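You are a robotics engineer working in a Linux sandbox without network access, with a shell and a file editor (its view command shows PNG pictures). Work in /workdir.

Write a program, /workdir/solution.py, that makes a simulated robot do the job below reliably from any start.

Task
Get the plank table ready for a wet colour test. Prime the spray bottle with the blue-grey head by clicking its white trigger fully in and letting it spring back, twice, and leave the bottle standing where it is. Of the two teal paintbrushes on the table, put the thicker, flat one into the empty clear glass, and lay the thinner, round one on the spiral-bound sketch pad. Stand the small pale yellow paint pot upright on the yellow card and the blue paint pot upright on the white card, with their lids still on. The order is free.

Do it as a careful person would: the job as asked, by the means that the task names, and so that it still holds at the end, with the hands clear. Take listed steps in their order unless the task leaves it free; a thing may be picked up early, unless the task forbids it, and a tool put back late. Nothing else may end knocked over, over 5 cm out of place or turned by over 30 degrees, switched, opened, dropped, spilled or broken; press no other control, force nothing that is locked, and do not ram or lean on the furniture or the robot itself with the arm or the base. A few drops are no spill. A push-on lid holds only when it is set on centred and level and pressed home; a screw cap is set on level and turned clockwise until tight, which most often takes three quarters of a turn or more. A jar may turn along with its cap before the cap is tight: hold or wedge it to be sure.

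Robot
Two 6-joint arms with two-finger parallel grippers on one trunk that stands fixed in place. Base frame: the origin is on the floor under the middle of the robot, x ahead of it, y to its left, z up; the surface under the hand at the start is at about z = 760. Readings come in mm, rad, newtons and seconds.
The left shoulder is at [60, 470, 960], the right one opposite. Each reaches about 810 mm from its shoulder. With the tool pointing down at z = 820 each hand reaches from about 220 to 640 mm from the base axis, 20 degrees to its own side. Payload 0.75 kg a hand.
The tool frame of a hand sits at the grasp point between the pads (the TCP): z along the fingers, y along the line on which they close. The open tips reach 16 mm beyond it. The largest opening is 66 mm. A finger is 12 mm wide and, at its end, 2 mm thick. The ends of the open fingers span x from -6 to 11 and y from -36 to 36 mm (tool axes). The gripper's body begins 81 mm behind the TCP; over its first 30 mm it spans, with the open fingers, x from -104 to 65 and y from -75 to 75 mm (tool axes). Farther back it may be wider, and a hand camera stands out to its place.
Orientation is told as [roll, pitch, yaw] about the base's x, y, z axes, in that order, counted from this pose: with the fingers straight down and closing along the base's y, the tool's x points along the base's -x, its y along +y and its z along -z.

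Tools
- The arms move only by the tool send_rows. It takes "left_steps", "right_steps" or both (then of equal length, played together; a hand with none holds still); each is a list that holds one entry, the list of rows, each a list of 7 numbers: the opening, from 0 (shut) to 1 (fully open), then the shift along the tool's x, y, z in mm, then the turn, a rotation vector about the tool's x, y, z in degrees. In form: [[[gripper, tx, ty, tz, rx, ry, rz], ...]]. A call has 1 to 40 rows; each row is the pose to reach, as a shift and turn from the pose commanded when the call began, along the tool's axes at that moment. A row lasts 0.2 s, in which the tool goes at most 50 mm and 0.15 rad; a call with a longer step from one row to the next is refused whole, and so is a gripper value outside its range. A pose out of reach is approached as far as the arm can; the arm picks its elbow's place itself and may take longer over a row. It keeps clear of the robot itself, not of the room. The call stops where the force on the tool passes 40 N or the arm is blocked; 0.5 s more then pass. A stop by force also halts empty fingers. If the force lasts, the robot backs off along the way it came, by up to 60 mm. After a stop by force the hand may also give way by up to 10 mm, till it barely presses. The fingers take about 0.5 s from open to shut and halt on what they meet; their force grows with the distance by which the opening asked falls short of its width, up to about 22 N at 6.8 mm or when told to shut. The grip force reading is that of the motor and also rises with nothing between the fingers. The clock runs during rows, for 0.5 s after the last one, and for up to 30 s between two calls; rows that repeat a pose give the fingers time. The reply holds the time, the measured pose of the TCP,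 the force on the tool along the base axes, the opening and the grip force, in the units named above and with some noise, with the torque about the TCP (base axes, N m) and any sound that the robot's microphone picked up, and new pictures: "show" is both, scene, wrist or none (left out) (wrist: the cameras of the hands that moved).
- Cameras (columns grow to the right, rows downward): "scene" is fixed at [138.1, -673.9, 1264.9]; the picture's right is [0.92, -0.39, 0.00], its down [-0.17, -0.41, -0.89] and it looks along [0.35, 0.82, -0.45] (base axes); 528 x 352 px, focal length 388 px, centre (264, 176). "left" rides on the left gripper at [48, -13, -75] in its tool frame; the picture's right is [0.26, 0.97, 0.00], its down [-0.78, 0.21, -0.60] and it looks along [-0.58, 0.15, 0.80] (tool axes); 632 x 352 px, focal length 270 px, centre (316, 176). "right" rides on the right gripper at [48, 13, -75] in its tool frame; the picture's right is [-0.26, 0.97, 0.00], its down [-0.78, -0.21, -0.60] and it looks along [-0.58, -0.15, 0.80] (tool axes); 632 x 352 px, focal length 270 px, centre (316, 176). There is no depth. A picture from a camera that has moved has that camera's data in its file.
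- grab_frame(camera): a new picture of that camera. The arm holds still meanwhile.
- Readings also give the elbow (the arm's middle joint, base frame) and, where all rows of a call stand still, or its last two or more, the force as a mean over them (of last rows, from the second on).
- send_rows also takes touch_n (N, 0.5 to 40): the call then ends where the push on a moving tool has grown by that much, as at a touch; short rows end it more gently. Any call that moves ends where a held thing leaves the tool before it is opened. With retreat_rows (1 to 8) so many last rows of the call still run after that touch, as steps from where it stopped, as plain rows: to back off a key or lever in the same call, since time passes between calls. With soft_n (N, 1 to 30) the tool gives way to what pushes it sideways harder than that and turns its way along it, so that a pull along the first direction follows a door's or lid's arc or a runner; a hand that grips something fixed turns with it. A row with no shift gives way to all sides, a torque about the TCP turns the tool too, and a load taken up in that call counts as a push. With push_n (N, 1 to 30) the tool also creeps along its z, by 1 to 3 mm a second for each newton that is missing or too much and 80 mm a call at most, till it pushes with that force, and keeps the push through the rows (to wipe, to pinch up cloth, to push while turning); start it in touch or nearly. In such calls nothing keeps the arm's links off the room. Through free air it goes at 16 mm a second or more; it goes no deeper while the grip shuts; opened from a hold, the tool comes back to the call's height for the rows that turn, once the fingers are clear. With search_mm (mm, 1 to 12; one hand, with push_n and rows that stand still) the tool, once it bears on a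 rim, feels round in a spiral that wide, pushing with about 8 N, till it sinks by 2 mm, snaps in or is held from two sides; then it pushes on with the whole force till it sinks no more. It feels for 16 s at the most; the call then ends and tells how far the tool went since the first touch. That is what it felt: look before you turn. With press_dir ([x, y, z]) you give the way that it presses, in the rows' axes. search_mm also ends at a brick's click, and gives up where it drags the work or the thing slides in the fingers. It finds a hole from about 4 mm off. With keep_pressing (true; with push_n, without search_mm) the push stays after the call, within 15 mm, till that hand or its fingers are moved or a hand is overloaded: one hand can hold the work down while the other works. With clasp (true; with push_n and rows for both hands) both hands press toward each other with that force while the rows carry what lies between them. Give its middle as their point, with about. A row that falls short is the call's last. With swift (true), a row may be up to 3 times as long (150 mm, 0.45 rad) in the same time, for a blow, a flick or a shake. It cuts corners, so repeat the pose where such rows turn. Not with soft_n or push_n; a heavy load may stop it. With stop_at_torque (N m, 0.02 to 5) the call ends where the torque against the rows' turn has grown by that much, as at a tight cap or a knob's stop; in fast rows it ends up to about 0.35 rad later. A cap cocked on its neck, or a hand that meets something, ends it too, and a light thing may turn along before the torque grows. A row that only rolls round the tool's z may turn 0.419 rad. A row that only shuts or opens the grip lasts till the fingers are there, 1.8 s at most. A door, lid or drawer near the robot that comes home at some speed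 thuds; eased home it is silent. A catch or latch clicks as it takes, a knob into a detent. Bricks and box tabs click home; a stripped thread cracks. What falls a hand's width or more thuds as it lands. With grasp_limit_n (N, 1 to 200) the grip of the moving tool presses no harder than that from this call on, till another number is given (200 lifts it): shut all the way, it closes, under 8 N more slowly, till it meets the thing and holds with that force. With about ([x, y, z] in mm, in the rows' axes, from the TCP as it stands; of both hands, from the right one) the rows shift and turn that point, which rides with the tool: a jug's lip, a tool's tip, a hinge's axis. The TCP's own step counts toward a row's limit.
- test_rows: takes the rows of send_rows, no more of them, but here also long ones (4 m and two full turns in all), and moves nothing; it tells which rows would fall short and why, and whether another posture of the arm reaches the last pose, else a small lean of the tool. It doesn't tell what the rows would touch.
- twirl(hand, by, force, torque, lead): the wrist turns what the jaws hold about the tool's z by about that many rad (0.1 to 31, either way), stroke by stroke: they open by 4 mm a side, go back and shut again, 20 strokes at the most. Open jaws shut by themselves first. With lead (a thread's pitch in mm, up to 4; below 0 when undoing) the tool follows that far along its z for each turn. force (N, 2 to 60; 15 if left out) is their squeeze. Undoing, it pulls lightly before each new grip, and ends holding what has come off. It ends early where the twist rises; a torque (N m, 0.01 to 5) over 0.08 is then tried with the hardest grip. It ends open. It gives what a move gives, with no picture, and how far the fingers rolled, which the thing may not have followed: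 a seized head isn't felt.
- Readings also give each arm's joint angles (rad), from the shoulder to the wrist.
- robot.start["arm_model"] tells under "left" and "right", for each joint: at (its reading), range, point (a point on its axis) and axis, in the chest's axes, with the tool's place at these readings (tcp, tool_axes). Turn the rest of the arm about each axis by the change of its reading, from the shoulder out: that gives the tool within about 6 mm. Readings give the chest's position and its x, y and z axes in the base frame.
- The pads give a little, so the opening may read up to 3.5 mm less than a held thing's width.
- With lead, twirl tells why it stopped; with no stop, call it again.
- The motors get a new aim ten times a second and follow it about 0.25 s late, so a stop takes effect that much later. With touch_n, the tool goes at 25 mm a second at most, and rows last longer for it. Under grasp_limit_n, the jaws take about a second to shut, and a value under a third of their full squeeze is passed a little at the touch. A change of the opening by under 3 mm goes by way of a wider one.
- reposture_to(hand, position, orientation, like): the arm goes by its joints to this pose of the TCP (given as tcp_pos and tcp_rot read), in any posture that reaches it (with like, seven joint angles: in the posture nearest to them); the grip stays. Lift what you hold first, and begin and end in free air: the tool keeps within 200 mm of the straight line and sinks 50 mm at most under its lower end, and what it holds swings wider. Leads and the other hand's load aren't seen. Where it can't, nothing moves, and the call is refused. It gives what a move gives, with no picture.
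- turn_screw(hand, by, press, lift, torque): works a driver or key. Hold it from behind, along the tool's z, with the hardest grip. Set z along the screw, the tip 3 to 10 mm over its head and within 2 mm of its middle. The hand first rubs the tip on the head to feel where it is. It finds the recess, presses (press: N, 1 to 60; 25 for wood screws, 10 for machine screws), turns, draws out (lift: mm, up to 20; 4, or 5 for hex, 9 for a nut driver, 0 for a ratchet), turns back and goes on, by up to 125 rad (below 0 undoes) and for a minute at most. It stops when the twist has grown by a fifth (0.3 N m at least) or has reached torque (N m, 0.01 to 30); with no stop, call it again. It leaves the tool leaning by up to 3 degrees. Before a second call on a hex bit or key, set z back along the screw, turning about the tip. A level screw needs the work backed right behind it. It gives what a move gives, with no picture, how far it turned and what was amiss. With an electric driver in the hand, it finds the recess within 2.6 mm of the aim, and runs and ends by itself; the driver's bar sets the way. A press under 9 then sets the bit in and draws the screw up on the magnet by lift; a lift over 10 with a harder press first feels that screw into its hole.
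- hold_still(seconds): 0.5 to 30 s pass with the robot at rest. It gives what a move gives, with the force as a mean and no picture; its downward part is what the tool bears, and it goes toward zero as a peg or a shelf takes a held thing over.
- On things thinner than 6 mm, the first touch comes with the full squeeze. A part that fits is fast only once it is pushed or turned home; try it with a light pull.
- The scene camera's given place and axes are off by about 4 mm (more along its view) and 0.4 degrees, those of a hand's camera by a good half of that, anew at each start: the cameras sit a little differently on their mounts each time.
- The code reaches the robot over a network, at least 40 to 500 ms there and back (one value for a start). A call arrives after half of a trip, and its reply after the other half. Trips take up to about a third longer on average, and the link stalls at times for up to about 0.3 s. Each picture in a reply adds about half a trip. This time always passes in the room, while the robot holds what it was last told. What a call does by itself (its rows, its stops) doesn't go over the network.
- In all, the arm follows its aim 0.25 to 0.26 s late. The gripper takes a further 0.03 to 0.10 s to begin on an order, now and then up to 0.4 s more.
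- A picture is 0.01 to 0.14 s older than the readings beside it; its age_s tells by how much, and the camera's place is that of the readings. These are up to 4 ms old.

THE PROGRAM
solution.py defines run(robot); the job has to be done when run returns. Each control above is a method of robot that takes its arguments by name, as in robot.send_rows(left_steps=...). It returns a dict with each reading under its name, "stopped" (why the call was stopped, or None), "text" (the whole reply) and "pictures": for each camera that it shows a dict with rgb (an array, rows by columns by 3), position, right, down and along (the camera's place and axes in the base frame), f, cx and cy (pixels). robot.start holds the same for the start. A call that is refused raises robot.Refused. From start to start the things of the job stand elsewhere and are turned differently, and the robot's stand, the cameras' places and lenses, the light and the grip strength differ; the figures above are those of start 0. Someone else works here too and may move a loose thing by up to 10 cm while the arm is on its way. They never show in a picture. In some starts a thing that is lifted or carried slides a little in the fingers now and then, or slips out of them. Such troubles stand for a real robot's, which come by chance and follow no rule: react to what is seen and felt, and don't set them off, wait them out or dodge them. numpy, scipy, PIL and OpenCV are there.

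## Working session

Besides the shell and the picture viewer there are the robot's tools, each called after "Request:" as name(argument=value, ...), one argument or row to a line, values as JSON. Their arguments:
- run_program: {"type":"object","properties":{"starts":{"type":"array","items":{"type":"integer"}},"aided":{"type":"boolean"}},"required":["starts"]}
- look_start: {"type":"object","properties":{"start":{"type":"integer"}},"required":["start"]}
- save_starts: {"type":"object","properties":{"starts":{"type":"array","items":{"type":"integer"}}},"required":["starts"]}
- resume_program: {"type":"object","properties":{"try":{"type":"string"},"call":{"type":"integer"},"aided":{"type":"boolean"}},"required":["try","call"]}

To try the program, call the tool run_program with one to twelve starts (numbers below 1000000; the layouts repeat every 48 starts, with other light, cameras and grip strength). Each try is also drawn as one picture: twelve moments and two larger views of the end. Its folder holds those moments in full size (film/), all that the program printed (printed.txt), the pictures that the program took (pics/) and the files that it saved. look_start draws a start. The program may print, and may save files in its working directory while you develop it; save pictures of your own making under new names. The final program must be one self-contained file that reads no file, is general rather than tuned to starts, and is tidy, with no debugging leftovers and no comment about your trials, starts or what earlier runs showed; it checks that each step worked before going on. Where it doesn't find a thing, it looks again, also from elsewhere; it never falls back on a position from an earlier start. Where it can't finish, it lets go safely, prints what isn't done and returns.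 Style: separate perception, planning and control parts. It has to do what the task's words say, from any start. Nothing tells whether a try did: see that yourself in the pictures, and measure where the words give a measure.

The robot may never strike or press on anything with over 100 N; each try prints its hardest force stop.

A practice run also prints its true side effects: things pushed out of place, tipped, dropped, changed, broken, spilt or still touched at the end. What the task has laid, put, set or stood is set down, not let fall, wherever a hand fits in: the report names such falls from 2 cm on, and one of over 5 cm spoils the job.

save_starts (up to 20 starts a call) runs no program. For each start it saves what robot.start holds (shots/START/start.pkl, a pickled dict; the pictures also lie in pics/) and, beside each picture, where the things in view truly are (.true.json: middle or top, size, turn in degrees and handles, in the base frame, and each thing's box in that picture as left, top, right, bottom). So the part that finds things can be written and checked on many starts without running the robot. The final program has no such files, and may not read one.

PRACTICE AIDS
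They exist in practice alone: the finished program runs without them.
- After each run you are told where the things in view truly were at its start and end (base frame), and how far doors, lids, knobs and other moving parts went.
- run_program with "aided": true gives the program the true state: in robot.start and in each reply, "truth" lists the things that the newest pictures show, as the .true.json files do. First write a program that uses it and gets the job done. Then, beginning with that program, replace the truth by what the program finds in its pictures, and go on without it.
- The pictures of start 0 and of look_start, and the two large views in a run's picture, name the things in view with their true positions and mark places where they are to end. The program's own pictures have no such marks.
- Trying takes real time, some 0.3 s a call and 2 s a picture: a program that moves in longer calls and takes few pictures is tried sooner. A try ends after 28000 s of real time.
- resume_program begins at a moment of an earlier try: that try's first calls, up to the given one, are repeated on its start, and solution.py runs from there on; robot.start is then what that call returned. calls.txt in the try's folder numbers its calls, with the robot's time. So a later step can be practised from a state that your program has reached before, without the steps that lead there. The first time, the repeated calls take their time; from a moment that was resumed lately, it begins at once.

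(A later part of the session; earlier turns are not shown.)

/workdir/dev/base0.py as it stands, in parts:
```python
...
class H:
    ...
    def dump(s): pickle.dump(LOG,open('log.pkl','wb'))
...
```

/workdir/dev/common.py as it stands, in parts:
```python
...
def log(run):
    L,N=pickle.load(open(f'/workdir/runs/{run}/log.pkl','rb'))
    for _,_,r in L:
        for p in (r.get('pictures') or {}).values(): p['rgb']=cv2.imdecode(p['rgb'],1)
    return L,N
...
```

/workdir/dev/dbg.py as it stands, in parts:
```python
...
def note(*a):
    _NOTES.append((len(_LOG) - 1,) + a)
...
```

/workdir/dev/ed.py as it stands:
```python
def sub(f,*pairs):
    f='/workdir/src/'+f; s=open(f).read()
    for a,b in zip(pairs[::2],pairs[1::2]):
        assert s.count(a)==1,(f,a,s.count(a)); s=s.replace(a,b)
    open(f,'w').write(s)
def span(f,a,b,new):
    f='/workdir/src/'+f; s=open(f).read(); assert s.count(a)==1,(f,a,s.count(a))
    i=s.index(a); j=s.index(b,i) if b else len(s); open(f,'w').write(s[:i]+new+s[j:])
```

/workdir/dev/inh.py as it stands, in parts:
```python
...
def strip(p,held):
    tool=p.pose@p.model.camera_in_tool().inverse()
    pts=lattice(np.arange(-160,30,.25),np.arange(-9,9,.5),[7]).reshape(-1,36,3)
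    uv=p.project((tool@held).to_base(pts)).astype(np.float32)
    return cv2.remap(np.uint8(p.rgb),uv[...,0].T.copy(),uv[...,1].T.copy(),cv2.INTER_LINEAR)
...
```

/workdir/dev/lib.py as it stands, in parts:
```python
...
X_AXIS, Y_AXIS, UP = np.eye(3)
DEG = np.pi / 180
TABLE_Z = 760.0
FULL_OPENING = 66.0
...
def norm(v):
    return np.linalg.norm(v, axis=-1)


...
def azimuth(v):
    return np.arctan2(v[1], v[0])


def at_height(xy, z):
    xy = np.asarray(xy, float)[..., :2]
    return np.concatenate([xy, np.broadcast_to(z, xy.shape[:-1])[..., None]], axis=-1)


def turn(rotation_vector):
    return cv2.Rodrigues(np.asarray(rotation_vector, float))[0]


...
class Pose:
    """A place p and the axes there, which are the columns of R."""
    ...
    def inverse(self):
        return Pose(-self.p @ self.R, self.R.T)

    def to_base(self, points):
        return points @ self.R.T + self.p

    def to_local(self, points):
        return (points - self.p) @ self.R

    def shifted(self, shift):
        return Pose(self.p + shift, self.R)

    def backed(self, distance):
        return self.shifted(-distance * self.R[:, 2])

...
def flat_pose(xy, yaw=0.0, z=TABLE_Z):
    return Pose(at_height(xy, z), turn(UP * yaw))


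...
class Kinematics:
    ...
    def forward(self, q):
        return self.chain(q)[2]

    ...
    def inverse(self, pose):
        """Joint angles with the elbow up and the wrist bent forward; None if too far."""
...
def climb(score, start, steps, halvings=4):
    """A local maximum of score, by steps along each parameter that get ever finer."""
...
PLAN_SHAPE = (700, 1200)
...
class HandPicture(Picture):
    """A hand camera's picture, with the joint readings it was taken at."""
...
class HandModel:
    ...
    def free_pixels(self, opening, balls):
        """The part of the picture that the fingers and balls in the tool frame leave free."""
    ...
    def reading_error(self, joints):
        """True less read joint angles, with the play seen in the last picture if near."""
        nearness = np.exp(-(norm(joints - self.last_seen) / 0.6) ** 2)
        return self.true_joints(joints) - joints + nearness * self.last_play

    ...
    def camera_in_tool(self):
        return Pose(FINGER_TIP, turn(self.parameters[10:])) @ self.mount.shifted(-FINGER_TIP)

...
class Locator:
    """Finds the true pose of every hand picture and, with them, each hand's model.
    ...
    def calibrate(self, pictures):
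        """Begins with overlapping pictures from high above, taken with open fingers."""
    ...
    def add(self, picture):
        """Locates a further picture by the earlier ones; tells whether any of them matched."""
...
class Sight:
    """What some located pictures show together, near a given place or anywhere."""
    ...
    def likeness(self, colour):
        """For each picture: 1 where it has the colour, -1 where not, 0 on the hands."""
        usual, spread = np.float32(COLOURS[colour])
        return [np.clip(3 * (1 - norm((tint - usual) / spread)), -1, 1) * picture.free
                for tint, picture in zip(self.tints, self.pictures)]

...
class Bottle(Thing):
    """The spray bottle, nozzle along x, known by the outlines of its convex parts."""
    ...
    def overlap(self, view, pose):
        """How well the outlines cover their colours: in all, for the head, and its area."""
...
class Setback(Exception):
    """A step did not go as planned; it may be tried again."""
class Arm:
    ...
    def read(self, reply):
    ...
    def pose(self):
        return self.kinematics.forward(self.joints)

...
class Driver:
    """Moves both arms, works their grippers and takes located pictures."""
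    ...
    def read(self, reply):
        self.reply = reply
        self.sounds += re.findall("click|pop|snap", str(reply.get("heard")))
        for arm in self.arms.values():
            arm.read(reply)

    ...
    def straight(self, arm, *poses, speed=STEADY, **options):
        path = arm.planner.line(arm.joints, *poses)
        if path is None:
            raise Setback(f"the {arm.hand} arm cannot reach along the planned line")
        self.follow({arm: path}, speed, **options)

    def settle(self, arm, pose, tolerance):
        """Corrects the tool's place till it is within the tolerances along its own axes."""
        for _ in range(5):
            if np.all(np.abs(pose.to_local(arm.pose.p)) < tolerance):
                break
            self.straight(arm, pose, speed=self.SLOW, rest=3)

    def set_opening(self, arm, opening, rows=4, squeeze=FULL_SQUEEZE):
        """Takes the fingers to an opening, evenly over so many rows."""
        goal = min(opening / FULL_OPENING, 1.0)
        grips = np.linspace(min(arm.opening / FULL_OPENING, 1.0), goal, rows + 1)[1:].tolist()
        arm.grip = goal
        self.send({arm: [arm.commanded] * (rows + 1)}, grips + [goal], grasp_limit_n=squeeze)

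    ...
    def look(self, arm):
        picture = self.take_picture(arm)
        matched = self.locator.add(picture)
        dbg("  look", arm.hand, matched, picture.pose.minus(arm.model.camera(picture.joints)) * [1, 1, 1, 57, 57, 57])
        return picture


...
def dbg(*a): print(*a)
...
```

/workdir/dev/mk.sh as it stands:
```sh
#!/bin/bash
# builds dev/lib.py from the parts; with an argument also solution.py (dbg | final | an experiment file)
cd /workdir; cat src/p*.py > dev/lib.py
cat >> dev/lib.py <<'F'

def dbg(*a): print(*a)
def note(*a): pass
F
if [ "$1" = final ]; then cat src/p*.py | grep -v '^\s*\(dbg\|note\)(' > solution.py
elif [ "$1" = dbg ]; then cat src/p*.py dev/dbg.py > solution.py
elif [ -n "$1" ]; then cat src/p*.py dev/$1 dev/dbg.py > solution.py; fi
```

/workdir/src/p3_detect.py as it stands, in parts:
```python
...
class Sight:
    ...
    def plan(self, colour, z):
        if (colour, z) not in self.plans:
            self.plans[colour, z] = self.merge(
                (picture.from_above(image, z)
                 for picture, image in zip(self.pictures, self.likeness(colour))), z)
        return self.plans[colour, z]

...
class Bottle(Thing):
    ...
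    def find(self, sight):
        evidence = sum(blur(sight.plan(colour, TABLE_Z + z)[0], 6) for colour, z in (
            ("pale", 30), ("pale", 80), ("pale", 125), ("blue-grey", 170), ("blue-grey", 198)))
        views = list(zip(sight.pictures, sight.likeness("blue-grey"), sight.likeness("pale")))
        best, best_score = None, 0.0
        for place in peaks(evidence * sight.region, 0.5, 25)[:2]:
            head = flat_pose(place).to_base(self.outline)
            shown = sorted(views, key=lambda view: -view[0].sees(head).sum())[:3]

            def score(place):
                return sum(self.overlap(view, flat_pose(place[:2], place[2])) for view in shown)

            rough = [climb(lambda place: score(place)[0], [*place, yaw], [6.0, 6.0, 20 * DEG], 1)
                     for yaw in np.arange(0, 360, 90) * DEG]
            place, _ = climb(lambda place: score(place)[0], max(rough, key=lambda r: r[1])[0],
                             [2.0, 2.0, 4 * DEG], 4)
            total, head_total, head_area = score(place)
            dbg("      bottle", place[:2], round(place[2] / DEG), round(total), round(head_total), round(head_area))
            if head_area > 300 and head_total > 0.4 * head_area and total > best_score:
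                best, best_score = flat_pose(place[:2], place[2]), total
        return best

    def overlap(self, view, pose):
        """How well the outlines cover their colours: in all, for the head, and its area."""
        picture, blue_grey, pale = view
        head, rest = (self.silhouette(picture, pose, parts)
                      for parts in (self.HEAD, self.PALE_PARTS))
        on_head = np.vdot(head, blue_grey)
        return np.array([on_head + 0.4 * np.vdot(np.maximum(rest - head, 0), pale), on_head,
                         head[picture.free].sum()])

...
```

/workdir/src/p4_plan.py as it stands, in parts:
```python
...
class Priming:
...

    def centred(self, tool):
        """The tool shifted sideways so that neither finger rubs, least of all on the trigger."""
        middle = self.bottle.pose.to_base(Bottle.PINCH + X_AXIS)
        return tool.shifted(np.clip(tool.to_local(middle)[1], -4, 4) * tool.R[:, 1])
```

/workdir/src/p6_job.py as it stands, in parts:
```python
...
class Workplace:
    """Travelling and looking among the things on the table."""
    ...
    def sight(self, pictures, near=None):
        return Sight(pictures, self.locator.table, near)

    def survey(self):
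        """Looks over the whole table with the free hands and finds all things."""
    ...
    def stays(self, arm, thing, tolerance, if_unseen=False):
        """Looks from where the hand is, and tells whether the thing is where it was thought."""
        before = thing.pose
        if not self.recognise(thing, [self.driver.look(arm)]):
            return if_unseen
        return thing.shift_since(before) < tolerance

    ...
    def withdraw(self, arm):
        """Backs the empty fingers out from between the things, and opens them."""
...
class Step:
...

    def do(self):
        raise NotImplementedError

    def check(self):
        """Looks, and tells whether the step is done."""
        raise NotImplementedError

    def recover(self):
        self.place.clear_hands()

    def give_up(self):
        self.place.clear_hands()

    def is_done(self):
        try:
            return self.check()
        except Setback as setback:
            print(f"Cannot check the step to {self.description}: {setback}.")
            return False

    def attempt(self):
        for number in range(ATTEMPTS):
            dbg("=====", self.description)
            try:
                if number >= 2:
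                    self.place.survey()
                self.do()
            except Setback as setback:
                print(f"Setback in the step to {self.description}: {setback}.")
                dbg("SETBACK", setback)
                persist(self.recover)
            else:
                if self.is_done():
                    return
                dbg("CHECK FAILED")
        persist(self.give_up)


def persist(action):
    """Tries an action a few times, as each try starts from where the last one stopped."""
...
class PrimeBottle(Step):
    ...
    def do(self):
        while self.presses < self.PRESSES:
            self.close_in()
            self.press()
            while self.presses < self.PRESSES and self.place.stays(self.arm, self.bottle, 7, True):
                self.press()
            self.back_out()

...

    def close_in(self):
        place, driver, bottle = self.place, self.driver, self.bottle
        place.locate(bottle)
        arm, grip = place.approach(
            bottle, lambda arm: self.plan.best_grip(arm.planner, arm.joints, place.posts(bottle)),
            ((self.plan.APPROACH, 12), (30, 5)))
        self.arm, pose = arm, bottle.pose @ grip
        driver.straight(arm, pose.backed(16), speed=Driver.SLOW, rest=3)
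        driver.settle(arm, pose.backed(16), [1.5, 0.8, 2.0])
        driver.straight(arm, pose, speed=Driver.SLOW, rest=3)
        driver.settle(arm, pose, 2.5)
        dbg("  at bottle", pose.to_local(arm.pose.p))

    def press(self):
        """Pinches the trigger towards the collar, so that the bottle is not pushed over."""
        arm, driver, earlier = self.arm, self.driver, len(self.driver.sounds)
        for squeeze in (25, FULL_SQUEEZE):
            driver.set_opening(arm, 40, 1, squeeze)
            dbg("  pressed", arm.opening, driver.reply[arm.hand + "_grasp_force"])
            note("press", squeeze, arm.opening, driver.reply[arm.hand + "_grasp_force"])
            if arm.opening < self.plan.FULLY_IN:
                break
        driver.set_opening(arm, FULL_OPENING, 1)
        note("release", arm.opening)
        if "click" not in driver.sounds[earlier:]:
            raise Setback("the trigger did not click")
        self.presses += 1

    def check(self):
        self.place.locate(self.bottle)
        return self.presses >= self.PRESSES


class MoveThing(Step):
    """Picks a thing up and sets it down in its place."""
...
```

```bash
cd /workdir; for d in runs/02[0-6]_*; do echo -n "$(basename $d) "; awk '/===== prime/{p=1} /===== stand the yellow/{p=0} p' $d/dbg.txt | grep -E "found spray|centring|choose|pressed" | sed -E 's/.*found spray bottle \(array\(\[ *([0-9.]+) *, *(-?[0-9.]+) *,.*\]\), (-?[0-9]+), .moved.*/(\1,\2,\3)/; s/.*centring \[ *[-0-9.]+ +([-0-9.]+) .*/C\1/; s/.*choose (.).*/\1/; s/.*pressed ([0-9.]+).*/p/' | tail -n +2 | tr '\n' ' '; echo; done
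```

```text
020_start12 (479.2,36.6,90) (479.,36.6,89) p (478.5,36.8,90) p (476.6,36.9,89) C-1.2 (477.4,36.5,91) (476.1,36.2,92) 
020_start15 (482.5,42.6,90) (482.6,42.4,90) p (483.,45.5,89) p (482.,46.,88) C-3.7 (481.9,48.2,89) (480.5,48.,89) 
020_start17 (487.5,45.4,90) (486.9,45.4,89) p (486.4,44.1,91) p (485.5,43.6,91) C-0.7 (486.1,43.5,91) (484.6,43.4,92) 
020_start22 (489.8,-7.1,90) (489.9,-7.,90) p (488.5,-6.2,88) p (487.8,-4.6,87) C-4. (489.1,-4.4,89) (488.4,-5.1,90) 
020_start23 (487.2,89.5,90) (486.6,89.6,89) p (485.8,88.4,91) p (483.5,88.8,94) C-0.1 (484.,88.,94) (481.9,88.2,93) 
020_start24 (493.5,-63.5,90) (493.5,-63.5,90) p (492.,-66.,90) p (489.1,-62.9,92) C-1.6 (490.8,-62.2,93) (488.9,-62.4,92) 
021_start15 
021_start24 
022_start15 
022_start22 
023_start26 (485.2,46.2,91) (485.,46.2,89) p (485.,46.5,89) p (484.2,45.2,89) C-1.9 (485.,45.4,90) (483.4,45.4,90) 
023_start27 (485.8,40.8,89) (485.1,41.,88) p (480.8,44.8,75) (480.6,44.9,75) C-4. (485.2,42.4,87) (484.4,42.1,89) (485.2,42.4,87) (484.5,42.4,86) p (484.1,43.4,87) C-2.3 (485.,43.2,87) (484.,42.8,89) 
023_start29 (490.,40.2,90) (489.5,40.5,89) p (488.,42.2,90) p (487.5,41.,90) C-1.7 (487.9,41.,90) (487.,40.4,92) 
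023_start30 (477.5,47.8,89) (476.8,48.2,88) p (476.5,47.4,91) p (473.8,50.1,94) C0.3 (473.6,49.8,92) (471.8,49.9,96) 
023_start31 (485.,35.5,90) (484.5,35.6,89) p (484.,32.6,89) p (483.6,31.,89) C1. (484.4,30.6,89) (483.6,30.1,90) 
023_start33 (488.8,33.6,89) (488.5,33.8,89) p (487.8,34.2,89) p (486.1,32.2,90) C-0.7 (487.,31.8,92) (486.9,31.,93) 
023_start36 (537.6,-10.2,90) (537.6,-10.,91) p (536.2,-12.8,91) p (533.9,-11.8,92) C-0.7 (535.,-11.2,93) (533.8,-11.4,91) 
023_start39 (531.6,-13.,88) (531.1,-12.8,88) p (531.,-14.2,91) p (528.5,-12.,92) C-1.3 (528.6,-12.5,88) (528.5,-12.5,92) 
024_start1010 
024_start1013 
024_start1016 
024_start1019 
025_start1488 l (483.9,42.9,90) (483.6,43.2,90) p (482.8,44.,89) p (482.5,43.,89) C-1.7 (483.1,42.5,90) (481.2,42.8,91) 
025_start1489 r (488.9,-60.9,90) (488.9,-60.9,91) p (486.,-61.5,88) p (486.4,-62.5,92) C1.1 (487.6,-62.,94) (486.,-62.8,92) 
025_start1491 l (543.,39.,90) (542.6,39.1,90) p (541.2,38.5,94) p (540.,40.9,94) C-4. (540.4,40.6,93) (540.2,40.5,95) 
025_start1492 l (479.,89.6,90) (478.6,89.8,90) p (477.6,91.5,90) p (476.8,89.,90) C-0.4 (477.2,88.9,91) (476.,88.9,91) 
025_start1494 l (484.5,89.5,90) (484.6,89.9,90) p (482.4,92.1,82) p (483.6,88.5,88) C-2.2 (484.2,88.,88) (483.,88.2,88) 
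025_start1495 l (485.4,37.5,90) (485.5,37.6,90) p (483.8,38.,92) p (482.8,34.9,94) C0. (482.6,34.9,93) (481.8,34.5,94) 
025_start1496 l (483.1,89.2,90) (482.6,89.4,89) p (481.1,88.4,89) p (479.,88.4,90) C-0.4 (479.5,88.1,90) (478.1,88.2,91) 
025_start1497 l (485.8,42.,90) (485.2,42.2,90) p (484.8,42.8,89) p (483.8,40.,90) C0. (484.1,40.,89) (483.5,39.5,92) 
026_start2410 l (538.,88.,90) (537.8,88.1,89) p (537.,87.1,90) p (536.5,86.5,90) C0.9 (537.,86.2,90) (536.2,86.1,92) 
026_start2411 l (533.6,40.8,90) (533.1,40.9,89) p (529.5,43.5,90) p (527.8,43.6,89) C-3.7 (528.8,44.2,90) (528.2,44.1,93) 
026_start2413 l (483.5,88.,88) (483.4,87.5,89) p p (481.2,90.,90) p (481.5,87.8,79) C-1.2 (466.,97.6,116) (464.6,97.2,115) 
026_start2414 r (484.9,-54.9,91) (485.1,-55.1,91) p (483.4,-54.9,90) p (482.4,-54.8,92) C0.8 (482.9,-54.5,92) (482.,-54.6,92) 
026_start2416 r (488.9,-65.8,90) (488.5,-65.9,90) p (486.6,-62.8,90) p (485.,-65.,91) C-1.9 (487.,-64.2,93) (485.,-64.9,92) 
026_start2418 r (536.,-11.1,90) (535.2,-11.8,90) p (531.9,-6.,93) (531.9,-6.,93) C-4. (532.8,-4.2,95) (531.2,-4.8,94) r (532.5,-4.5,95) (532.,-4.8,94) p (531.,-6.2,95) C0.9 (531.5,-5.4,95) (530.5,-5.6,95) 
026_start2419 l (482.2,39.5,89) (481.9,39.5,88) p (480.2,39.,92) p (478.1,40.5,93) C-1.4 (479.,40.2,95) (477.4,40.2,94) 
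026_start2420 l (480.,36.4,90) (479.8,36.5,90) p (477.8,37.5,91) p (476.6,35.5,92) C-0.5 (477.,35.4,92) (476.1,35.2,92) 
026_start2421 l (486.8,44.,88) (486.5,44.,88) p (484.6,44.,90) p (483.2,44.8,91) C-3. (484.,44.2,90) (482.4,44.2,92) 
026_start2425 r (539.4,-18.1,90) (539.1,-18.1,89) p (538.,-18.1,90) p (537.2,-19.9,92) C1.1 (537.2,-20.,93) (536.8,-20.,93) 
```

```bash
cd /workdir; cat src/p1_geometry.py | sed -n 1,90p; sed -n 1,140p src/p3_detect.py
```

```text
# ======================================================================================
# Geometry
# ======================================================================================

HANDS = ("left", "right")
X_AXIS, Y_AXIS, UP = np.eye(3)
DEG = np.pi / 180
TABLE_Z = 760.0
FULL_OPENING = 66.0
FULL_SQUEEZE = 200
TOOL_DOWN = np.diag([-1.0, 1.0, -1.0])


def norm(v):
    return np.linalg.norm(v, axis=-1)


def unit(v):
    return v / np.maximum(norm(v), 1e-9)[..., None]


def wrap(angle, period=2 * np.pi):
    return (angle + period / 2) % period - period / 2


def heading(angle):
    return np.array([np.cos(angle), np.sin(angle), 0.0])


def azimuth(v):
    return np.arctan2(v[1], v[0])


def at_height(xy, z):
    xy = np.asarray(xy, float)[..., :2]
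    return np.concatenate([xy, np.broadcast_to(z, xy.shape[:-1])[..., None]], axis=-1)


def turn(rotation_vector):
    return cv2.Rodrigues(np.asarray(rotation_vector, float))[0]


def turn_vector(rotation):
    return Rotation.from_matrix(rotation).as_rotvec()


def skew(v):
    return np.cross(np.eye(3), np.asarray(v)[..., None, :])


def tool_rotation(roll=0.0, pitch=0.0, yaw=0.0):
    return turn(UP * yaw) @ turn(Y_AXIS * pitch) @ turn(X_AXIS * roll) @ TOOL_DOWN


@dataclass
class Pose:
    """A place p and the axes there, which are the columns of R."""
    p: np.ndarray
    R: np.ndarray

    def __matmul__(self, other):
        return Pose(self.p + self.R @ other.p, self.R @ other.R)

    def inverse(self):
        return Pose(-self.p @ self.R, self.R.T)

    def to_base(self, points):
        return points @ self.R.T + self.p

    def to_local(self, points):
        return (points - self.p) @ self.R

    def shifted(self, shift):
        return Pose(self.p + shift, self.R)

    def backed(self, distance):
        return self.shifted(-distance * self.R[:, 2])

    def plus(self, twist):
        return Pose(self.p + twist[:3], turn(twist[3:]) @ self.R)

    def minus(self, other):
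        return np.r_[self.p - other.p, turn_vector(self.R @ other.R.T)]


def flat_pose(xy, yaw=0.0, z=TABLE_Z):
    return Pose(at_height(xy, z), turn(UP * yaw))




# ======================================================================================
# Perception: the things
# ======================================================================================

# A tint is log(red / green), log(blue / green) and log brightness, each less that of the wood
# in the same picture. A colour is a usual tint and how far from it the colour still counts.
COLOURS = {
    "white": ((-0.11, 0.10, 0.78), (0.15, 0.14, 0.45)),
    "pale": ((-0.15, 0.11, 0.75), (0.21, 0.17, 0.45)),
    "yellow": ((-0.10, -0.18, 0.68), (0.15, 0.15, 0.48)),
    "cream": ((-0.06, -0.09, 0.65), (0.14, 0.12, 0.45)),
    "blue": ((-0.57, 0.43, 0.40), (0.32, 0.22, 0.55)),
    "blue-grey": ((-0.26, 0.27, 0.05), (0.23, 0.21, 0.62)),
    "teal": ((-0.53, 0.08, 0.37), (0.30, 0.22, 0.85)),
    "gold": ((0.08, -0.48, 0.35), (0.27, 0.34, 0.85)),
}
SEARCH_RADIUS = 150.0


def plan_values(plan, points):
    return sample(plan, (points[..., :2] - PLAN_CORNER)[..., ::-1])


def peaks(plan, least, spacing):
    """The places of a plan's local maxima, the highest first."""
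    cells = np.argwhere((plan > least) & (plan == ndimage.maximum_filter(plan, 2 * spacing + 1)))
    return cells[np.argsort(-plan[tuple(cells.T)])] + PLAN_CORNER


class Sight:
    """What some located pictures show together, near a given place or anywhere."""

    def __init__(self, pictures, table, near=None):
        self.pictures = pictures
        self.region = cv2.distanceTransform(np.uint8(~table), cv2.DIST_L2, 3) < 130
        if near is not None:
            self.region &= plan_distance(near) < SEARCH_RADIUS
        self.tints = [self.tint(picture) for picture in pictures]
        self.plans = {}

    @staticmethod
    def tint(picture):
        red, green, blue = cv2.split(np.log((picture.rgb + np.float32(4))
                                            / (picture.wood_colour + np.float32(4))))
        return cv2.merge([red - green, blue - green, (red + green + blue) / 3])

    def likeness(self, colour):
        """For each picture: 1 where it has the colour, -1 where not, 0 on the hands."""
        usual, spread = np.float32(COLOURS[colour])
        return [np.clip(3 * (1 - norm((tint - usual) / spread)), -1, 1) * picture.free
                for tint, picture in zip(self.tints, self.pictures)]

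    def merge(self, plans, z):
        """One plan of many, trusting nearer views more, and a plan of what was seen at all."""
        total, weights = 0.0, np.float32(0.002)
        for picture, plan in zip(self.pictures, plans):
            distance = plan_distance(picture.pose.p) ** 2 + np.float32(picture.pose.p[2] - z) ** 2
            weight = (picture.from_above(picture.free, z) > 0.99) * (250 ** 2 / distance) ** 2
            total, weights = total + (plan.T * weight.T).T, weights + weight
        return (total.T / weights.T).T, 1 - 0.002 / weights

    def plan(self, colour, z):
        if (colour, z) not in self.plans:
            self.plans[colour, z] = self.merge(
                (picture.from_above(image, z)
                 for picture, image in zip(self.pictures, self.likeness(colour))), z)
        return self.plans[colour, z]

    def roundness(self, z, inner, outer):
        """A plan of how well the edges in a ring about each spot run round that spot."""
        if ("edges", z) not in self.plans:
            self.plans["edges", z] = self.merge(
                (self.edges(picture.from_above(tint[..., 2], z))
                 for picture, tint in zip(self.pictures, self.tints)), z)
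        edges = self.plans["edges", z][0]
        x, y = np.mgrid[-outer:outer + 1, -outer:outer + 1]
        ring = (np.hypot(x, y) >= inner) & (np.hypot(x, y) <= outer + 0.3)
        double = 2 * np.arctan2(y, x)
        return sum(cv2.filter2D(edges[..., k].copy(), -1, np.float32(ring * wave / ring.sum()))
                   for k, wave in enumerate((np.cos(double), np.sin(double)))) * self.region

    @staticmethod
    def edges(shade):
        """The edges' direction as a vector of twice its angle, of length 1 on strong edges."""
        along_x, along_y = np.gradient(blur(shade, 0.7))
        strength = along_x ** 2 + along_y ** 2 + np.float32(0.03 ** 2)
        return cv2.merge([(along_x ** 2 - along_y ** 2) / strength,
                          2 * along_x * along_y / strength])


class Thing:
    """A thing on the table. Its own frame has the origin at table height.

    outline holds the points that a good view of it shows, and posts (x, y, radius, bottom,
    top) fill the room that it takes. pose is where it was last seen, and support what it lay
    on there, if not on the table.
    """

    outline = np.zeros((1, 3))
    posts = np.zeros((0, 5))
    support = None

    def __init__(self, name):
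        self.name = name
        self.pose = None

    def find(self, sight):
        """Its pose, or None if the pictures do not show it."""
        raise NotImplementedError

    def shift_since(self, pose):
        return distance_between(pose, self.pose, self.outline)

    def placed_posts(self):
        if self.pose is None:
            return Thing.posts
        x, y, z, radius = self.balls(self.pose).T
        half = (self.posts[:, 4] - self.posts[:, 3]) / 2
        return np.column_stack([x, y, radius, z - half, z + half])

    def balls(self, pose):
        """Balls (x, y, z, radius) that fill its room at a pose."""
        centres = np.column_stack([self.posts[:, :2], self.posts[:, 3:].mean(axis=1)])
        return np.column_stack([pose.to_base(centres), self.posts[:, 2]])


class Pot(Thing):
    """A paint pot, known by the rings on its lid and the lid's colour."""

    RADIUS, HEIGHT = 21.0, 24.0
    outline = circle(RADIUS + 6, HEIGHT, 8)
    posts = np.array([[0, 0, RADIUS, 0, HEIGHT]])
    LID_Z = TABLE_Z + HEIGHT - 1

    def __init__(self, name, colour):
        super().__init__(name)
        self.colour = colour
```

```bash
cd /workdir/dev; cat > b1.py <<'E'
from common import *
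import lib,sys,glob,os,re
from lib import *
lib.dbg=lambda *a:None
out={}
for run in sorted(glob.glob('/workdir/runs/02[356]_*')):
    run=os.path.basename(run)
    txt=open(f'/workdir/runs/{run}/dbg.txt').read().split('===== stand')[0].split('===== prime',1)[1]
    calls=[(int(m[1]),float(m[2]),float(m[3]),float(m[4])) for m in re.finditer(r'\[(\d+)\]\s+found spray bottle \(array\(\[ *([-0-9.]+) *, *([-0-9.]+) *,[^)]*\), (-?\d+)',txt)]
    L,N=log(run); loc=lib.Locator(L[0][2]); P=[]; keep=[]
    for i,_,h,op,load,q in [n for n in N if n[1]=='shot']:
        if i>calls[-1][0]: break
        r=L[i][2]; p=lib.HandPicture(r['pictures'][h],loc.models[h],q,loc.models[h].free_pixels(op,load)); p.call=i; P.append(p)
        if len(P)==12: loc.calibrate(P)
        elif len(P)>12:
            loc.add(p)
            for c in calls:
                if c[0]==i:
                    m=loc.models[h]; tool=m.kinematics.forward(q+m.reading_error(q))
                    import copy; pp=copy.copy(p); pp.grain=pp.has_grain=None; pp.model=None
                    keep.append((c,pp,tool,m.camera_in_tool()))
    out[run]=keep; print(run,len(keep),flush=True)
pickle.dump(out,open('out/bottles.pkl','wb'))
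E
timeout 570 python b1.py | tail -3
```

```text
026_start2420 7
026_start2421 7
026_start2425 7
```

```bash
cd /workdir/dev; cat > b2.py <<'E'
from common import *
import lib,sys,time
from lib import *
lib.dbg=lambda *a:None
D=pickle.load(open('out/bottles.pkl','rb'))
B=Bottle('b'); table=np.ones(PLAN_SHAPE,bool)
def leaning(v):
    R=turn([v[3],v[4],0])@turn(UP*v[2]); return Pose(at_height(v[:2],TABLE_Z+162)-162*R[:,2],R)
for run,keep in D.items():
    print(run)
    for c,p,tool,cam in keep[2:]:
        s=Sight([p],table); view=(p,s.likeness('blue-grey')[0],s.likeness('pale')[0])
        t=time.time()
        f=lambda v:B.overlap(view,leaning(v))[0]
        v,sc=climb(f,[c[1],c[2],90*DEG,0,0],[1.5,1.5,3*DEG,1.5*DEG,1.5*DEG],4)
        v,sc=climb(f,v,[.5,.5,1*DEG,.5*DEG,.5*DEG],3)
        P=leaning(v); rel=tool.inverse()@P
        tl=p.pose@cam.inverse()
        print('  ',c,'collar',v[:2],'yaw,lean',v[2:]/DEG,'base',P.p[:2],round(sc),round(f([c[1],c[2],c[3]*DEG,0,0])),'pinch in tool',tl.to_local(P.to_base(Bottle.PINCH)),round(time.time()-t,1))
E
python b2.py > out/b2.txt; grep -A7 -E "2413|start27|1494|2418|2411" out/b2.txt | cut -c1-170
```

```text
023_start27
   (29, 485.1, 41.0, 88.0) collar [484.9  40.9] yaw,lean [87.8 -0.1  0. ] base [484.9  40.7] 21856 21851 pinch in tool [ 1.1  1.  36.4] 0.2
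   (34, 480.8, 44.8, 75.0) collar [484.6  42.2] yaw,lean [88.1 -0.2  0.8] base [482.4  41.6] 30074 27365 pinch in tool [ 2.5 -1.3  5.8] 0.3
   (35, 480.6, 44.9, 75.0) collar [484.5  42.4] yaw,lean [87.4 -0.3  0.4] base [483.5  41.6] 30108 27511 pinch in tool [ 2.3 -1.4  5.9] 0.4
   (40, 485.2, 42.4, 87.0) collar [485.4  42.4] yaw,lean [87.4  0.   0.2] base [484.9  42.4] 15420 15413 pinch in tool [ 1.6  3.7 67. ] 0.2
   (43, 484.4, 42.1, 89.0) collar [484.4  41.9] yaw,lean [88.5 -0.6 -0.1] base [484.8  40.3] 4030 4028 pinch in tool [-92.5  24.  118. ] 0.2
   (46, 485.2, 42.4, 87.0) collar [485.4  42.4] yaw,lean [88.1  0.1  0.2] base [484.8  42.7] 15351 15339 pinch in tool [ 0.2  0.1 67.9] 0.2
   (48, 484.5, 42.4, 86.0) collar [484.6  42.4] yaw,lean [86.7  0.   0.2] base [484.1  42.4] 20891 20880 pinch in tool [ 3.6 -1.  36.4] 0.2
--
025_start1494
   (30, 484.6, 89.9, 90.0) collar [484.5  89.9] yaw,lean [89.8 -0.1 -0.2] base [485.1  89.7] 21139 21126 pinch in tool [-0.3 -2.1 36.8] 0.2
   (37, 482.4, 92.1, 82.0) collar [484.3  91.1] yaw,lean [87.4 -0.2  0.2] base [483.9  90.5] 29885 28927 pinch in tool [ 1.6 -3.4  4.9] 0.4
   (40, 483.6, 88.5, 88.0) collar [483.6  88.4] yaw,lean [87.4 -0.2  0.1] base [483.3  87.9] 31015 30947 pinch in tool [ 2.1 -1.2  3. ] 0.2
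   (44, 484.2, 88.0, 88.0) collar [484.2  88.1] yaw,lean [87.5  0.   0. ] base [484.2  88.1] 15995 15992 pinch in tool [ 2.   1.2 63.4] 0.2
   (47, 483.0, 88.2, 88.0) collar [483.   88.3] yaw,lean [87.   0.1 -0.8] base [485.1  88.5] 3916 3889 pinch in tool [-90.6  16.9 122.5] 0.2
025_start1495
   (29, 485.5, 37.6, 90.0) collar [485.5  37.6] yaw,lean [88.7 -0.3 -0.4] base [486.6  36.7] 19494 19406 pinch in tool [ 4.4 -0.5 37.9] 0.2
--
026_start2411
   (29, 533.1, 40.9, 89.0) collar [533.2  40.9] yaw,lean [88.9 -0.1  0.1] base [532.9  40.7] 20027 20019 pinch in tool [ 3.   2.1 35.8] 0.2
   (39, 529.5, 43.5, 90.0) collar [529.3  43.5] yaw,lean [89.7 -0.2  0.2] base [528.8  43. ] 28815 28775 pinch in tool [ 2.3 -3.   3.1] 0.2
   (42, 527.8, 43.6, 89.0) collar [527.8  43.6] yaw,lean [89.4  0.1  0.1] base [527.5  43.9] 29415 29396 pinch in tool [ 3.4 -2.8  1.2] 0.2
   (47, 528.8, 44.2, 90.0) collar [528.8  44.2] yaw,lean [90.2  0.1  0.2] base [528.3  44.5] 14648 14647 pinch in tool [ 4.5  1.8 62.3] 0.2
   (50, 528.2, 44.1, 93.0) collar [528.2  44.2] yaw,lean [92.6  0.  -0.2] base [528.7  44.2] 3586 3579 pinch in tool [-91.6  19.7 116.5] 0.2
026_start2413
   (29, 483.4, 87.5, 89.0) collar [483.4  87.5] yaw,lean [88.4 -0.2 -0.1] base [483.7  87.1] 22078 22066 pinch in tool [ 0.8  0.3 36.1] 0.2
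   (38, 481.2, 90.0, 90.0) collar [480.9  90. ] yaw,lean [89.5 -0.2  0.5] base [479.4  89.3] 33182 33086 pinch in tool [-0.1 -3.5  3.7] 0.2
   (41, 481.5, 87.8, 79.0) collar [481.5  88.9] yaw,lean [83.2  3.1  1.3] base [478.   97.6] 31552 29831 pinch in tool [ 1.2 -1.9  5.1] 0.4
   (45, 466.0, 97.6, 116.0) collar [466.   97.5] yaw,lean [115.3  -0.1   0.1] base [465.7  97.3] 19817 19798 pinch in tool [ -4.1 -11.2  44.2] 0.3
   (49, 464.6, 97.2, 115.0) collar [464.7  97.2] yaw,lean [115.4   0.2  -0.4] base [465.7  97.7] 4209 4188 pinch in tool [-96.8  15.8 121.9] 0.3
026_start2414
   (29, 485.1, -55.1, 91.0) collar [485.1 -55.1] yaw,lean [90.7  0.   0. ] base [485.1 -55.1] 18689 18680 pinch in tool [ 8.7 -2.3 36.9] 0.1
--
026_start2418
   (31, 535.2, -11.8, 90.0) collar [535.2 -11.9] yaw,lean [90.4  0.   0. ] base [535.2 -11.9] 18432 18423 pinch in tool [ 1.8 -1.3 33.7] 0.1
   (38, 531.9, -6.0, 93.0) collar [531.7  -6.1] yaw,lean [93.4  0.2  0.4] base [530.6  -5.7] 26193 26134 pinch in tool [ 0.1 -3.2  3.6] 0.2
   (39, 531.9, -6.0, 93.0) collar [531.7  -6.1] yaw,lean [93.4  0.2  0.3] base [530.7  -5.6] 26256 26193 pinch in tool [ 0.1 -3.2  3.6] 0.2
   (44, 532.8, -4.2, 95.0) collar [533.   -4.2] yaw,lean [95.1  0.6 -1.2] base [536.3  -2.6] 14053 14019 pinch in tool [-1.  -2.1 64.3] 0.3
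   (46, 531.2, -4.8, 94.0) collar [530.4  -4.6] yaw,lean [91.9  0.  -0.8] base [532.7  -4.6] 4543 4525 pinch in tool [-95.5 -35.7 113.7] 0.2
   (48, 532.5, -4.5, 95.0) collar [532.3  -4.5] yaw,lean [94.8  0.   0. ] base [532.3  -4.5] 13430 13427 pinch in tool [ 0.5  3.4 64.4] 0.2
   (50, 532.0, -4.8, 94.0) collar [532.   -4.7] yaw,lean [94.5  0.1  0. ] base [532.   -4.4] 17348 17328 pinch in tool [ 2.5  0.5 37.1] 0.2
```

```bash
cd /workdir/dev; python - <<'E'
import re,numpy as np
np.set_printoptions(precision=2,suppress=True,linewidth=200)
R=[]
for l in open('out/b2.txt'):
    if not l.startswith(' '): run=l.strip(); continue
    a=[np.array(x.split(),float) for x in re.findall(r'\[([^\]]*)\]',l)]
    if a[3][2]<12: R.append(np.r_[a[1],a[3]]); 
    if a[3][2]<12 and np.abs(a[1][1:]).max()>0.55: print(run,l.strip()[:150])
R=np.array(R); print(len(R)); print(np.percentile(R,[0,10,50,90,100],axis=0))
E
```

```text
023_start27 (34, 480.8, 44.8, 75.0) collar [484.6  42.2] yaw,lean [88.1 -0.2  0.8] base [482.4  41.6] 30074 27365 pinch in tool [ 2.5 -1.3  5.8] 0.3
023_start27 (54, 484.1, 43.4, 87.0) collar [483.8  43.3] yaw,lean [86.4 -0.2  0.8] base [481.7  42.8] 30081 29973 pinch in tool [ 2.3 -1.2  5.4] 0.2
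023_start30 (35, 476.5, 47.4, 91.0) collar [476.   47.3] yaw,lean [91.1  0.   0.9] base [473.4  47.3] 32121 32024 pinch in tool [2.5 2.5 2.8] 0.2
023_start30 (38, 473.8, 50.1, 94.0) collar [473.1  50.1] yaw,lean [94.2  0.   1.2] base [469.7  50.1] 33461 33303 pinch in tool [ 4.5  1.2 -1. ] 0.2
023_start36 (40, 533.9, -11.8, 92.0) collar [534.1 -11.8] yaw,lean [92.6 -0.2  0.7] base [532.1 -12.3] 29528 29426 pinch in tool [3.6 0.4 1.1] 0.3
023_start39 (37, 531.0, -14.2, 91.0) collar [530.7 -14.4] yaw,lean [90.4 -0.1  0.8] base [528.4 -14.6] 31491 31359 pinch in tool [3.  1.8 3.9] 0.3
023_start39 (40, 528.5, -12.0, 92.0) collar [528.4 -12.2] yaw,lean [91.7 -0.2  0.6] base [526.6 -12.7] 31925 31841 pinch in tool [ 3.7 -0.4  1.8] 0.2
025_start1489 (37, 486.4, -62.5, 92.0) collar [486.6 -62.6] yaw,lean [93.  -0.3  0.7] base [484.7 -63.5] 28230 28172 pinch in tool [2.3 2.2 1.9] 0.2
025_start1497 (39, 483.8, 40.0, 90.0) collar [483.5  39.9] yaw,lean [89.8 -0.3  0.6] base [481.9  39.1] 31231 31139 pinch in tool [3.2 1.  5.3] 0.2
026_start2410 (34, 537.0, 87.1, 90.0) collar [536.8  86.9] yaw,lean [91.1  0.   0.8] base [534.6  86.9] 29633 29567 pinch in tool [4.6 1.2 4.2] 0.3
026_start2410 (37, 536.5, 86.5, 90.0) collar [536.5  86.1] yaw,lean [90.8 -0.1  0.8] base [534.2  85.8] 29967 29843 pinch in tool [4.5 2.2 3.9] 0.3
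026_start2413 (41, 481.5, 87.8, 79.0) collar [481.5  88.9] yaw,lean [83.2  3.1  1.3] base [478.   97.6] 31552 29831 pinch in tool [ 1.2 -1.9  5.1] 0.4
026_start2414 (42, 482.4, -54.8, 92.0) collar [482.2 -55. ] yaw,lean [92.1 -0.9  1.5] base [478.1 -57.5] 29445 29267 pinch in tool [3.5 2.  2.4] 0.2
026_start2418 (55, 531.0, -6.2, 95.0) collar [531.   -6.2] yaw,lean [95.6 -0.2  0.8] base [528.7  -6.7] 26119 26028 pinch in tool [5.  1.9 4.3] 0.3
026_start2419 (36, 480.2, 39.0, 92.0) collar [480.1  38.8] yaw,lean [91.8 -0.1  0.7] base [478.3  38.5] 33725 33625 pinch in tool [1.9 1.1 2.6] 0.2
026_start2419 (39, 478.1, 40.5, 93.0) collar [477.8  40.4] yaw,lean [93.3 -0.1  0.8] base [475.5  40.1] 35674 35581 pinch in tool [ 1.1 -0.4  0.2] 0.3
026_start2421 (38, 483.2, 44.8, 91.0) collar [482.7  44.7] yaw,lean [90.7 -0.3  0.7] base [480.8  43.9] 30198 30100 pinch in tool [-0.7 -2.1  1.6] 0.3
026_start2425 (38, 537.2, -19.9, 92.0) collar [537.  -20.1] yaw,lean [92.8 -0.8  1.5] base [532.9 -22.5] 27676 27544 pinch in tool [3.1 2.2 2.6] 0.2
54
[[83.2  -0.9  -0.1  -0.7  -3.5  -1.  ]
 [87.89 -0.4   0.1   0.73 -3.07  1.23]
 [90.   -0.2   0.4   2.5  -0.6   3.5 ]
 [93.21  0.    0.8   4.26  2.    5.24]
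 [95.6   3.1   1.5   5.1   2.5   7.  ]]
```

```bash
cd /workdir/dev; cat x_bottle.py; cat dbg.py; cat > e1.py <<'E'
from ed import *
P3='/workdir/src/p3_detect.py'; P4='/workdir/src/p4_plan.py'; P6='/workdir/src/p6_job.py'
sub(P3,'''        views = list(zip(sight.pictures, sight.likeness("blue-grey"), sight.likeness("pale")))
        best, best_score = None, 0.0
''','''        views = self.views(sight)
        best, best_score = None, 0.0
''','''    def overlap(self, view, pose):
        """How well the outlines''','''    def find_foot(self, sight):
        """Its pose once it stands free, from a close view in which it may lean on a finger."""
        view, height = self.views(sight)[0], self.PINCH[2]

        def leaning(x, y, yaw, *lean):
            R = turn([*lean, 0]) @ turn(UP * yaw)
            return Pose(np.array([x, y, TABLE_Z + height]) - height * R[:, 2], R)

        def score(numbers):
            return self.overlap(view, leaning(*numbers))[0] * (1 - 0.3 * norm(numbers[3:]))

        numbers = [*self.pose.p[:2], azimuth(self.pose.R[:, 0]), 0, 0]
        for step in (2.0, 1.0):
            numbers, _ = climb(score, numbers, step * np.array([1, 1, 2 * DEG, DEG, DEG]))
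        _, head_total, head_area = self.overlap(view, leaning(*numbers))
        dbg("      foot", numbers[:2], numbers[2:] / DEG, leaning(*numbers).p[:2], round(head_total), round(head_area))
        return flat_pose(leaning(*numbers).p, numbers[2]) if head_total > 0.4 * head_area else None

    @staticmethod
    def views(sight):
        return list(zip(sight.pictures, sight.likeness("blue-grey"), sight.likeness("pale")))

    def overlap(self, view, pose):
        """How well the outlines''')
span(P4,'    def centred(self, tool):','np.clip(tool.to_local(middle)[1], -4, 4) * tool.R[:, 1])','@@') if 0 else None
s=open(P4).read()
i=s.index('    def centred(self, tool):')
s=s[:i]+'''    def off_centre(self, tool):
        """The sideways shift after which neither finger rubs, least of all on the trigger."""
        middle = self.bottle.pose.to_base(Bottle.PINCH + X_AXIS / 2)
        return np.clip(tool.to_local(middle)[1], -8, 8) * tool.R[:, 1]

    def can_pinch(self, tool):
        return -3 < tool.to_local(self.bottle.pose.to_base(Bottle.PINCH))[2] < 10
'''
open(P4,'w').write(s)
s=open(P6).read()
i=s.index('    def do(self):\n        while self.presses'); j=s.index('    def close_in(self):')
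s=s[:i]+'''    def do(self):
        while self.presses < self.PRESSES:
            self.close_in()
            self.press()
            while self.presses < self.PRESSES and self.plan.can_pinch(self.arm.pose):
                self.press()
            self.back_out()

    def centre(self):
        """Moves the open fingers sideways till the bottle stands free between them."""
        arm, driver, bottle = self.arm, self.driver, self.bottle
        for _ in range(4):
            bottle.pose = bottle.find_foot(self.place.sight([driver.look(arm)])) or bottle.pose
            shift = self.plan.off_centre(arm.pose)
            dbg("  centring", shift @ arm.pose.R, arm.pose.to_local(bottle.pose.to_base(Bottle.PINCH)))
            if norm(shift) < 1.2:
                break
            pose = arm.pose.shifted(shift)
            driver.straight(arm, pose, speed=Driver.SLOW, rest=3)
            driver.settle(arm, pose, [2.5, 1.0, 2.5])

    def back_out(self):
        """Goes in two stages, as a finger that the bottle leans on drags it along."""
        arm, driver = self.arm, self.driver
        driver.straight(arm, arm.pose.backed(10), speed=Driver.SLOW / 3, rest=3)
        self.centre()
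        self.arm = None
        driver.straight(arm, arm.pose.backed(self.plan.APPROACH - 10), speed=Driver.SLOW)
        note("out", arm.opening)
        if not self.place.stays(arm, self.bottle, 7):
            self.place.withdraw(arm)

    def recover(self):
        if self.arm is not None:
            self.release()
            self.back_out()
        super().recover()

'''+s[j:]
s=s.replace('''        driver.set_opening(arm, FULL_OPENING, 1)
        note("release", arm.opening)
        if "click" not in driver.sounds[earlier:]:
            raise Setback("the trigger did not click")
        self.presses += 1
''','''        if "click" not in driver.sounds[earlier:]:
            raise Setback("the trigger did not click")
        self.presses += 1
        self.release()

    def release(self):
        self.driver.set_opening(self.arm, FULL_OPENING, 1)
        note("release", self.arm.opening)
        self.centre()
''')
open(P6,'w').write(s)
E
python e1.py; grep -h "heard=" ../runs/02[356]_*/dbg.txt | sed 's/.*heard=//' | sort | uniq -c; for d in ../runs/026*; do awk '/===== prime/{p=1} /===== stand the yellow/{p=0} p' $d/dbg.txt | grep -E "heard|pressed" | sed -E 's/.*heard=/h:/; s/.*pressed /p/' | tr '\n' ' '; echo; done
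```

```text
def run(robot):
    global _SHOW
    place = Workplace(robot)
    place.survey()
    step = PrimeBottle("prime", place)
    for k in range(4):
        _SHOW = None
        step.close_in()
        _SHOW = 'wrist'
        place.driver.set_opening(step.arm, 66, 1)
        note("cfg", step.arm.hand)
        step.press(); step.press(); step.back_out()


# ---- development only ----
import pickle as _pickle, traceback as _tb, time as _time
_LOG = []; _LAST = {}; _WATCH = True; _SHOW = None
class _Spy:
    def __init__(s, robot):
        s._r = robot; s.start = robot.start; s.Refused = robot.Refused
        _LOG.append(('start', {}, robot.start))
    def __getattr__(s, name):
        f = getattr(s._r, name)
        def g(**kw):
            if _WATCH and name == 'send_rows' and any(0 < _LAST.get(h + '_opening', 66) < 45 and h + '_steps' in kw and kw[h + '_steps'][0][-1][0] == 0 for h in HANDS):
                kw['show'] = 'scene'
            if _SHOW and name == 'send_rows': kw['show'] = _SHOW
            r = f(**kw); _LAST.update({k: v for k, v in r.items() if k.endswith('opening')}); _LOG.append((name, kw, r))
            if r.get('stopped') or r.get('heard'):
                dbg('!! t=%s stopped=%s heard=%s' % (r.get('time_s'), r.get('stopped'), r.get('heard')))
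            return r
        return g
_NOTES = []
_DBG = open('dbg.txt', 'w')
def note(*a):
    _NOTES.append((len(_LOG) - 1,) + a)
def dbg(*a):
    np.set_printoptions(precision=1, suppress=True, linewidth=200)
    print('[%d]' % (len(_LOG) - 1), *a, file=_DBG, flush=True)
_run = run
def run(robot):
    try:
        _run(_Spy(robot))
    except Exception:
        print(_tb.format_exc()[-500:])
    finally:
        out = []
        for n, kw, r in _LOG:
            r = dict(r)
            if r.get('pictures'):
                r['pictures'] = {c: dict(p, rgb=cv2.imencode('.png', p['rgb'])[1]) for c, p in r['pictures'].items()}
            out.append((n, kw, r))
        _pickle.dump((out, _NOTES), open('log.pkl', 'wb'))
        print('cpu', round(_time.process_time(), 1))
     52 click
h:click p49.0 24.0 h:click p49.0 24.6 
h:click p49.0 22.7 h:click p49.3 23.3 
h:click p50.5 20.1 p49.2 28.7 h:click p49.7 17.5 
h:click p49.7 22.2 h:click p49.7 22.9 
h:click p49.3 24.1 h:click p49.3 24.9 
h:click p49.1 24.8 h:click p49.1 24.6 
h:click p49.7 24.9 h:click p49.2 25.6 
h:click p49.6 19.7 h:click p49.7 20.8 
h:click p50.4 20.2 h:click p49.6 22.9 
h:click p49.5 19.5 h:click p49.3 19.5 Traceback (most recent call last):
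  File "/workdir/dev/e1.py", line 3, in <module>
    sub(P3,'''        views = list(zip(sight.pictures, sight.likeness("blue-grey"), sight.likeness("pale")))
    ~~~^^^^^^^^^^^^^^^^^^^^^^^^^^^^^^^^^^^^^^^^^^^^^^^^^^^^^^^^^^^^^^^^^^^^^^^^^^^^^^^^^^^^^^^^^^^^^^^^^^^^^
            best, best_score = None, 0.0
            ^^^^^^^^^^^^^^^^^^^^^^^^^^^^
    ...<25 lines>...
        def overlap(self, view, pose):
        ^^^^^^^^^^^^^^^^^^^^^^^^^^^^^^
            """How well the outlines''')
            ^^^^^^^^^^^^^^^^^^^^^^^^^^^^
  File "/workdir/dev/ed.py", line 2, in sub
    f='/workdir/src/'+f; s=open(f).read()
                           ~~~~^^^
FileNotFoundError: [Errno 2] No such file or directory: '/workdir/src//workdir/src/p3_detect.py'
```

```bash
cd /workdir/dev; sed -i "s#^sub(P3,#sub('p3_detect.py',#" e1.py; python - <<'E'
s=open('e1.py').read()
i=s.index("s=s.replace('''        driver.set_opening(arm, FULL_OPENING, 1)")
s=s[:i]+'''s=s.replace("""        self.presses += 1
""","""        self.presses += 1
        self.centre()
""").replace("""            self.release()
""","""            self.driver.set_opening(self.arm, FULL_OPENING, 1)
            self.centre()
""")
open(P6,'w').write(s)
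'''
open('e1.py','w').write(s)
E
python e1.py; cat > x_lean.py <<'E'

def run(robot):
    place = Workplace(robot)
    place.survey()
    step = PrimeBottle("prime", place)
    for side in (-10, 9, -6, -13):
        step.close_in()
        step.press()
        arm = step.arm
        nozzle = step.bottle.pose.R[:, 0]
        shift = side * np.sign(nozzle @ arm.pose.R[:, 1]) * arm.pose.R[:, 1]
        dbg("LEAN", side)
        pose = arm.pose.shifted(shift)
        place.driver.straight(arm, pose, speed=Driver.SLOW, rest=3)
        place.driver.settle(arm, pose, [2.5, 1.0, 2.5])
        step.centre()
        dbg("BACK")
        step.back_out()
E
./mk.sh x_lean.py; sed -n '/^class PrimeBottle/,/^class MoveThing/p' ../src/p6_job.py
```

```text
class PrimeBottle(Step):
    PRESSES = 2

    def __init__(self, description, place):
        super().__init__(description, place)
        self.bottle = place.scene.bottle
        self.plan = Priming(self.bottle)
        self.presses = 0
        self.arm = None

    def do(self):
        while self.presses < self.PRESSES:
            self.close_in()
            self.press()
            while self.presses < self.PRESSES and self.plan.can_pinch(self.arm.pose):
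                self.press()
            self.back_out()

    def centre(self):
        """Moves the open fingers sideways till the bottle stands free between them."""
        arm, driver, bottle = self.arm, self.driver, self.bottle
        for _ in range(4):
            bottle.pose = bottle.find_foot(self.place.sight([driver.look(arm)])) or bottle.pose
            shift = self.plan.off_centre(arm.pose)
            dbg("  centring", shift @ arm.pose.R, arm.pose.to_local(bottle.pose.to_base(Bottle.PINCH)))
            if norm(shift) < 1.2:
                break
            pose = arm.pose.shifted(shift)
            driver.straight(arm, pose, speed=Driver.SLOW, rest=3)
            driver.settle(arm, pose, [2.5, 1.0, 2.5])

    def back_out(self):
        """Goes in two stages, as a finger that the bottle leans on drags it along."""
        arm, driver = self.arm, self.driver
        driver.straight(arm, arm.pose.backed(10), speed=Driver.SLOW / 3, rest=3)
        self.centre()
        self.arm = None
        driver.straight(arm, arm.pose.backed(self.plan.APPROACH - 10), speed=Driver.SLOW)
        note("out", arm.opening)
        if not self.place.stays(arm, self.bottle, 7):
            self.place.withdraw(arm)

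    def recover(self):
        if self.arm is not None:
            self.driver.set_opening(self.arm, FULL_OPENING, 1)
            self.centre()
            self.back_out()
        super().recover()

    def close_in(self):
        place, driver, bottle = self.place, self.driver, self.bottle
        place.locate(bottle)
        arm, grip = place.approach(
            bottle, lambda arm: self.plan.best_grip(arm.planner, arm.joints, place.posts(bottle)),
            ((self.plan.APPROACH, 12), (30, 5)))
        self.arm, pose = arm, bottle.pose @ grip
        driver.straight(arm, pose.backed(16), speed=Driver.SLOW, rest=3)
        driver.settle(arm, pose.backed(16), [1.5, 0.8, 2.0])
        driver.straight(arm, pose, speed=Driver.SLOW, rest=3)
        driver.settle(arm, pose, 2.5)
        dbg("  at bottle", pose.to_local(arm.pose.p))

    def press(self):
        """Pinches the trigger towards the collar, so that the bottle is not pushed over."""
        arm, driver, earlier = self.arm, self.driver, len(self.driver.sounds)
        for squeeze in (25, FULL_SQUEEZE):
            driver.set_opening(arm, 40, 1, squeeze)
            dbg("  pressed", arm.opening, driver.reply[arm.hand + "_grasp_force"])
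            note("press", squeeze, arm.opening, driver.reply[arm.hand + "_grasp_force"])
            if arm.opening < self.plan.FULLY_IN:
                break
        driver.set_opening(arm, FULL_OPENING, 1)
        note("release", arm.opening)
        if "click" not in driver.sounds[earlier:]:
            raise Setback("the trigger did not click")
        self.presses += 1
        self.centre()

    def check(self):
        self.place.locate(self.bottle)
        return self.presses >= self.PRESSES


class MoveThing(Step):
```

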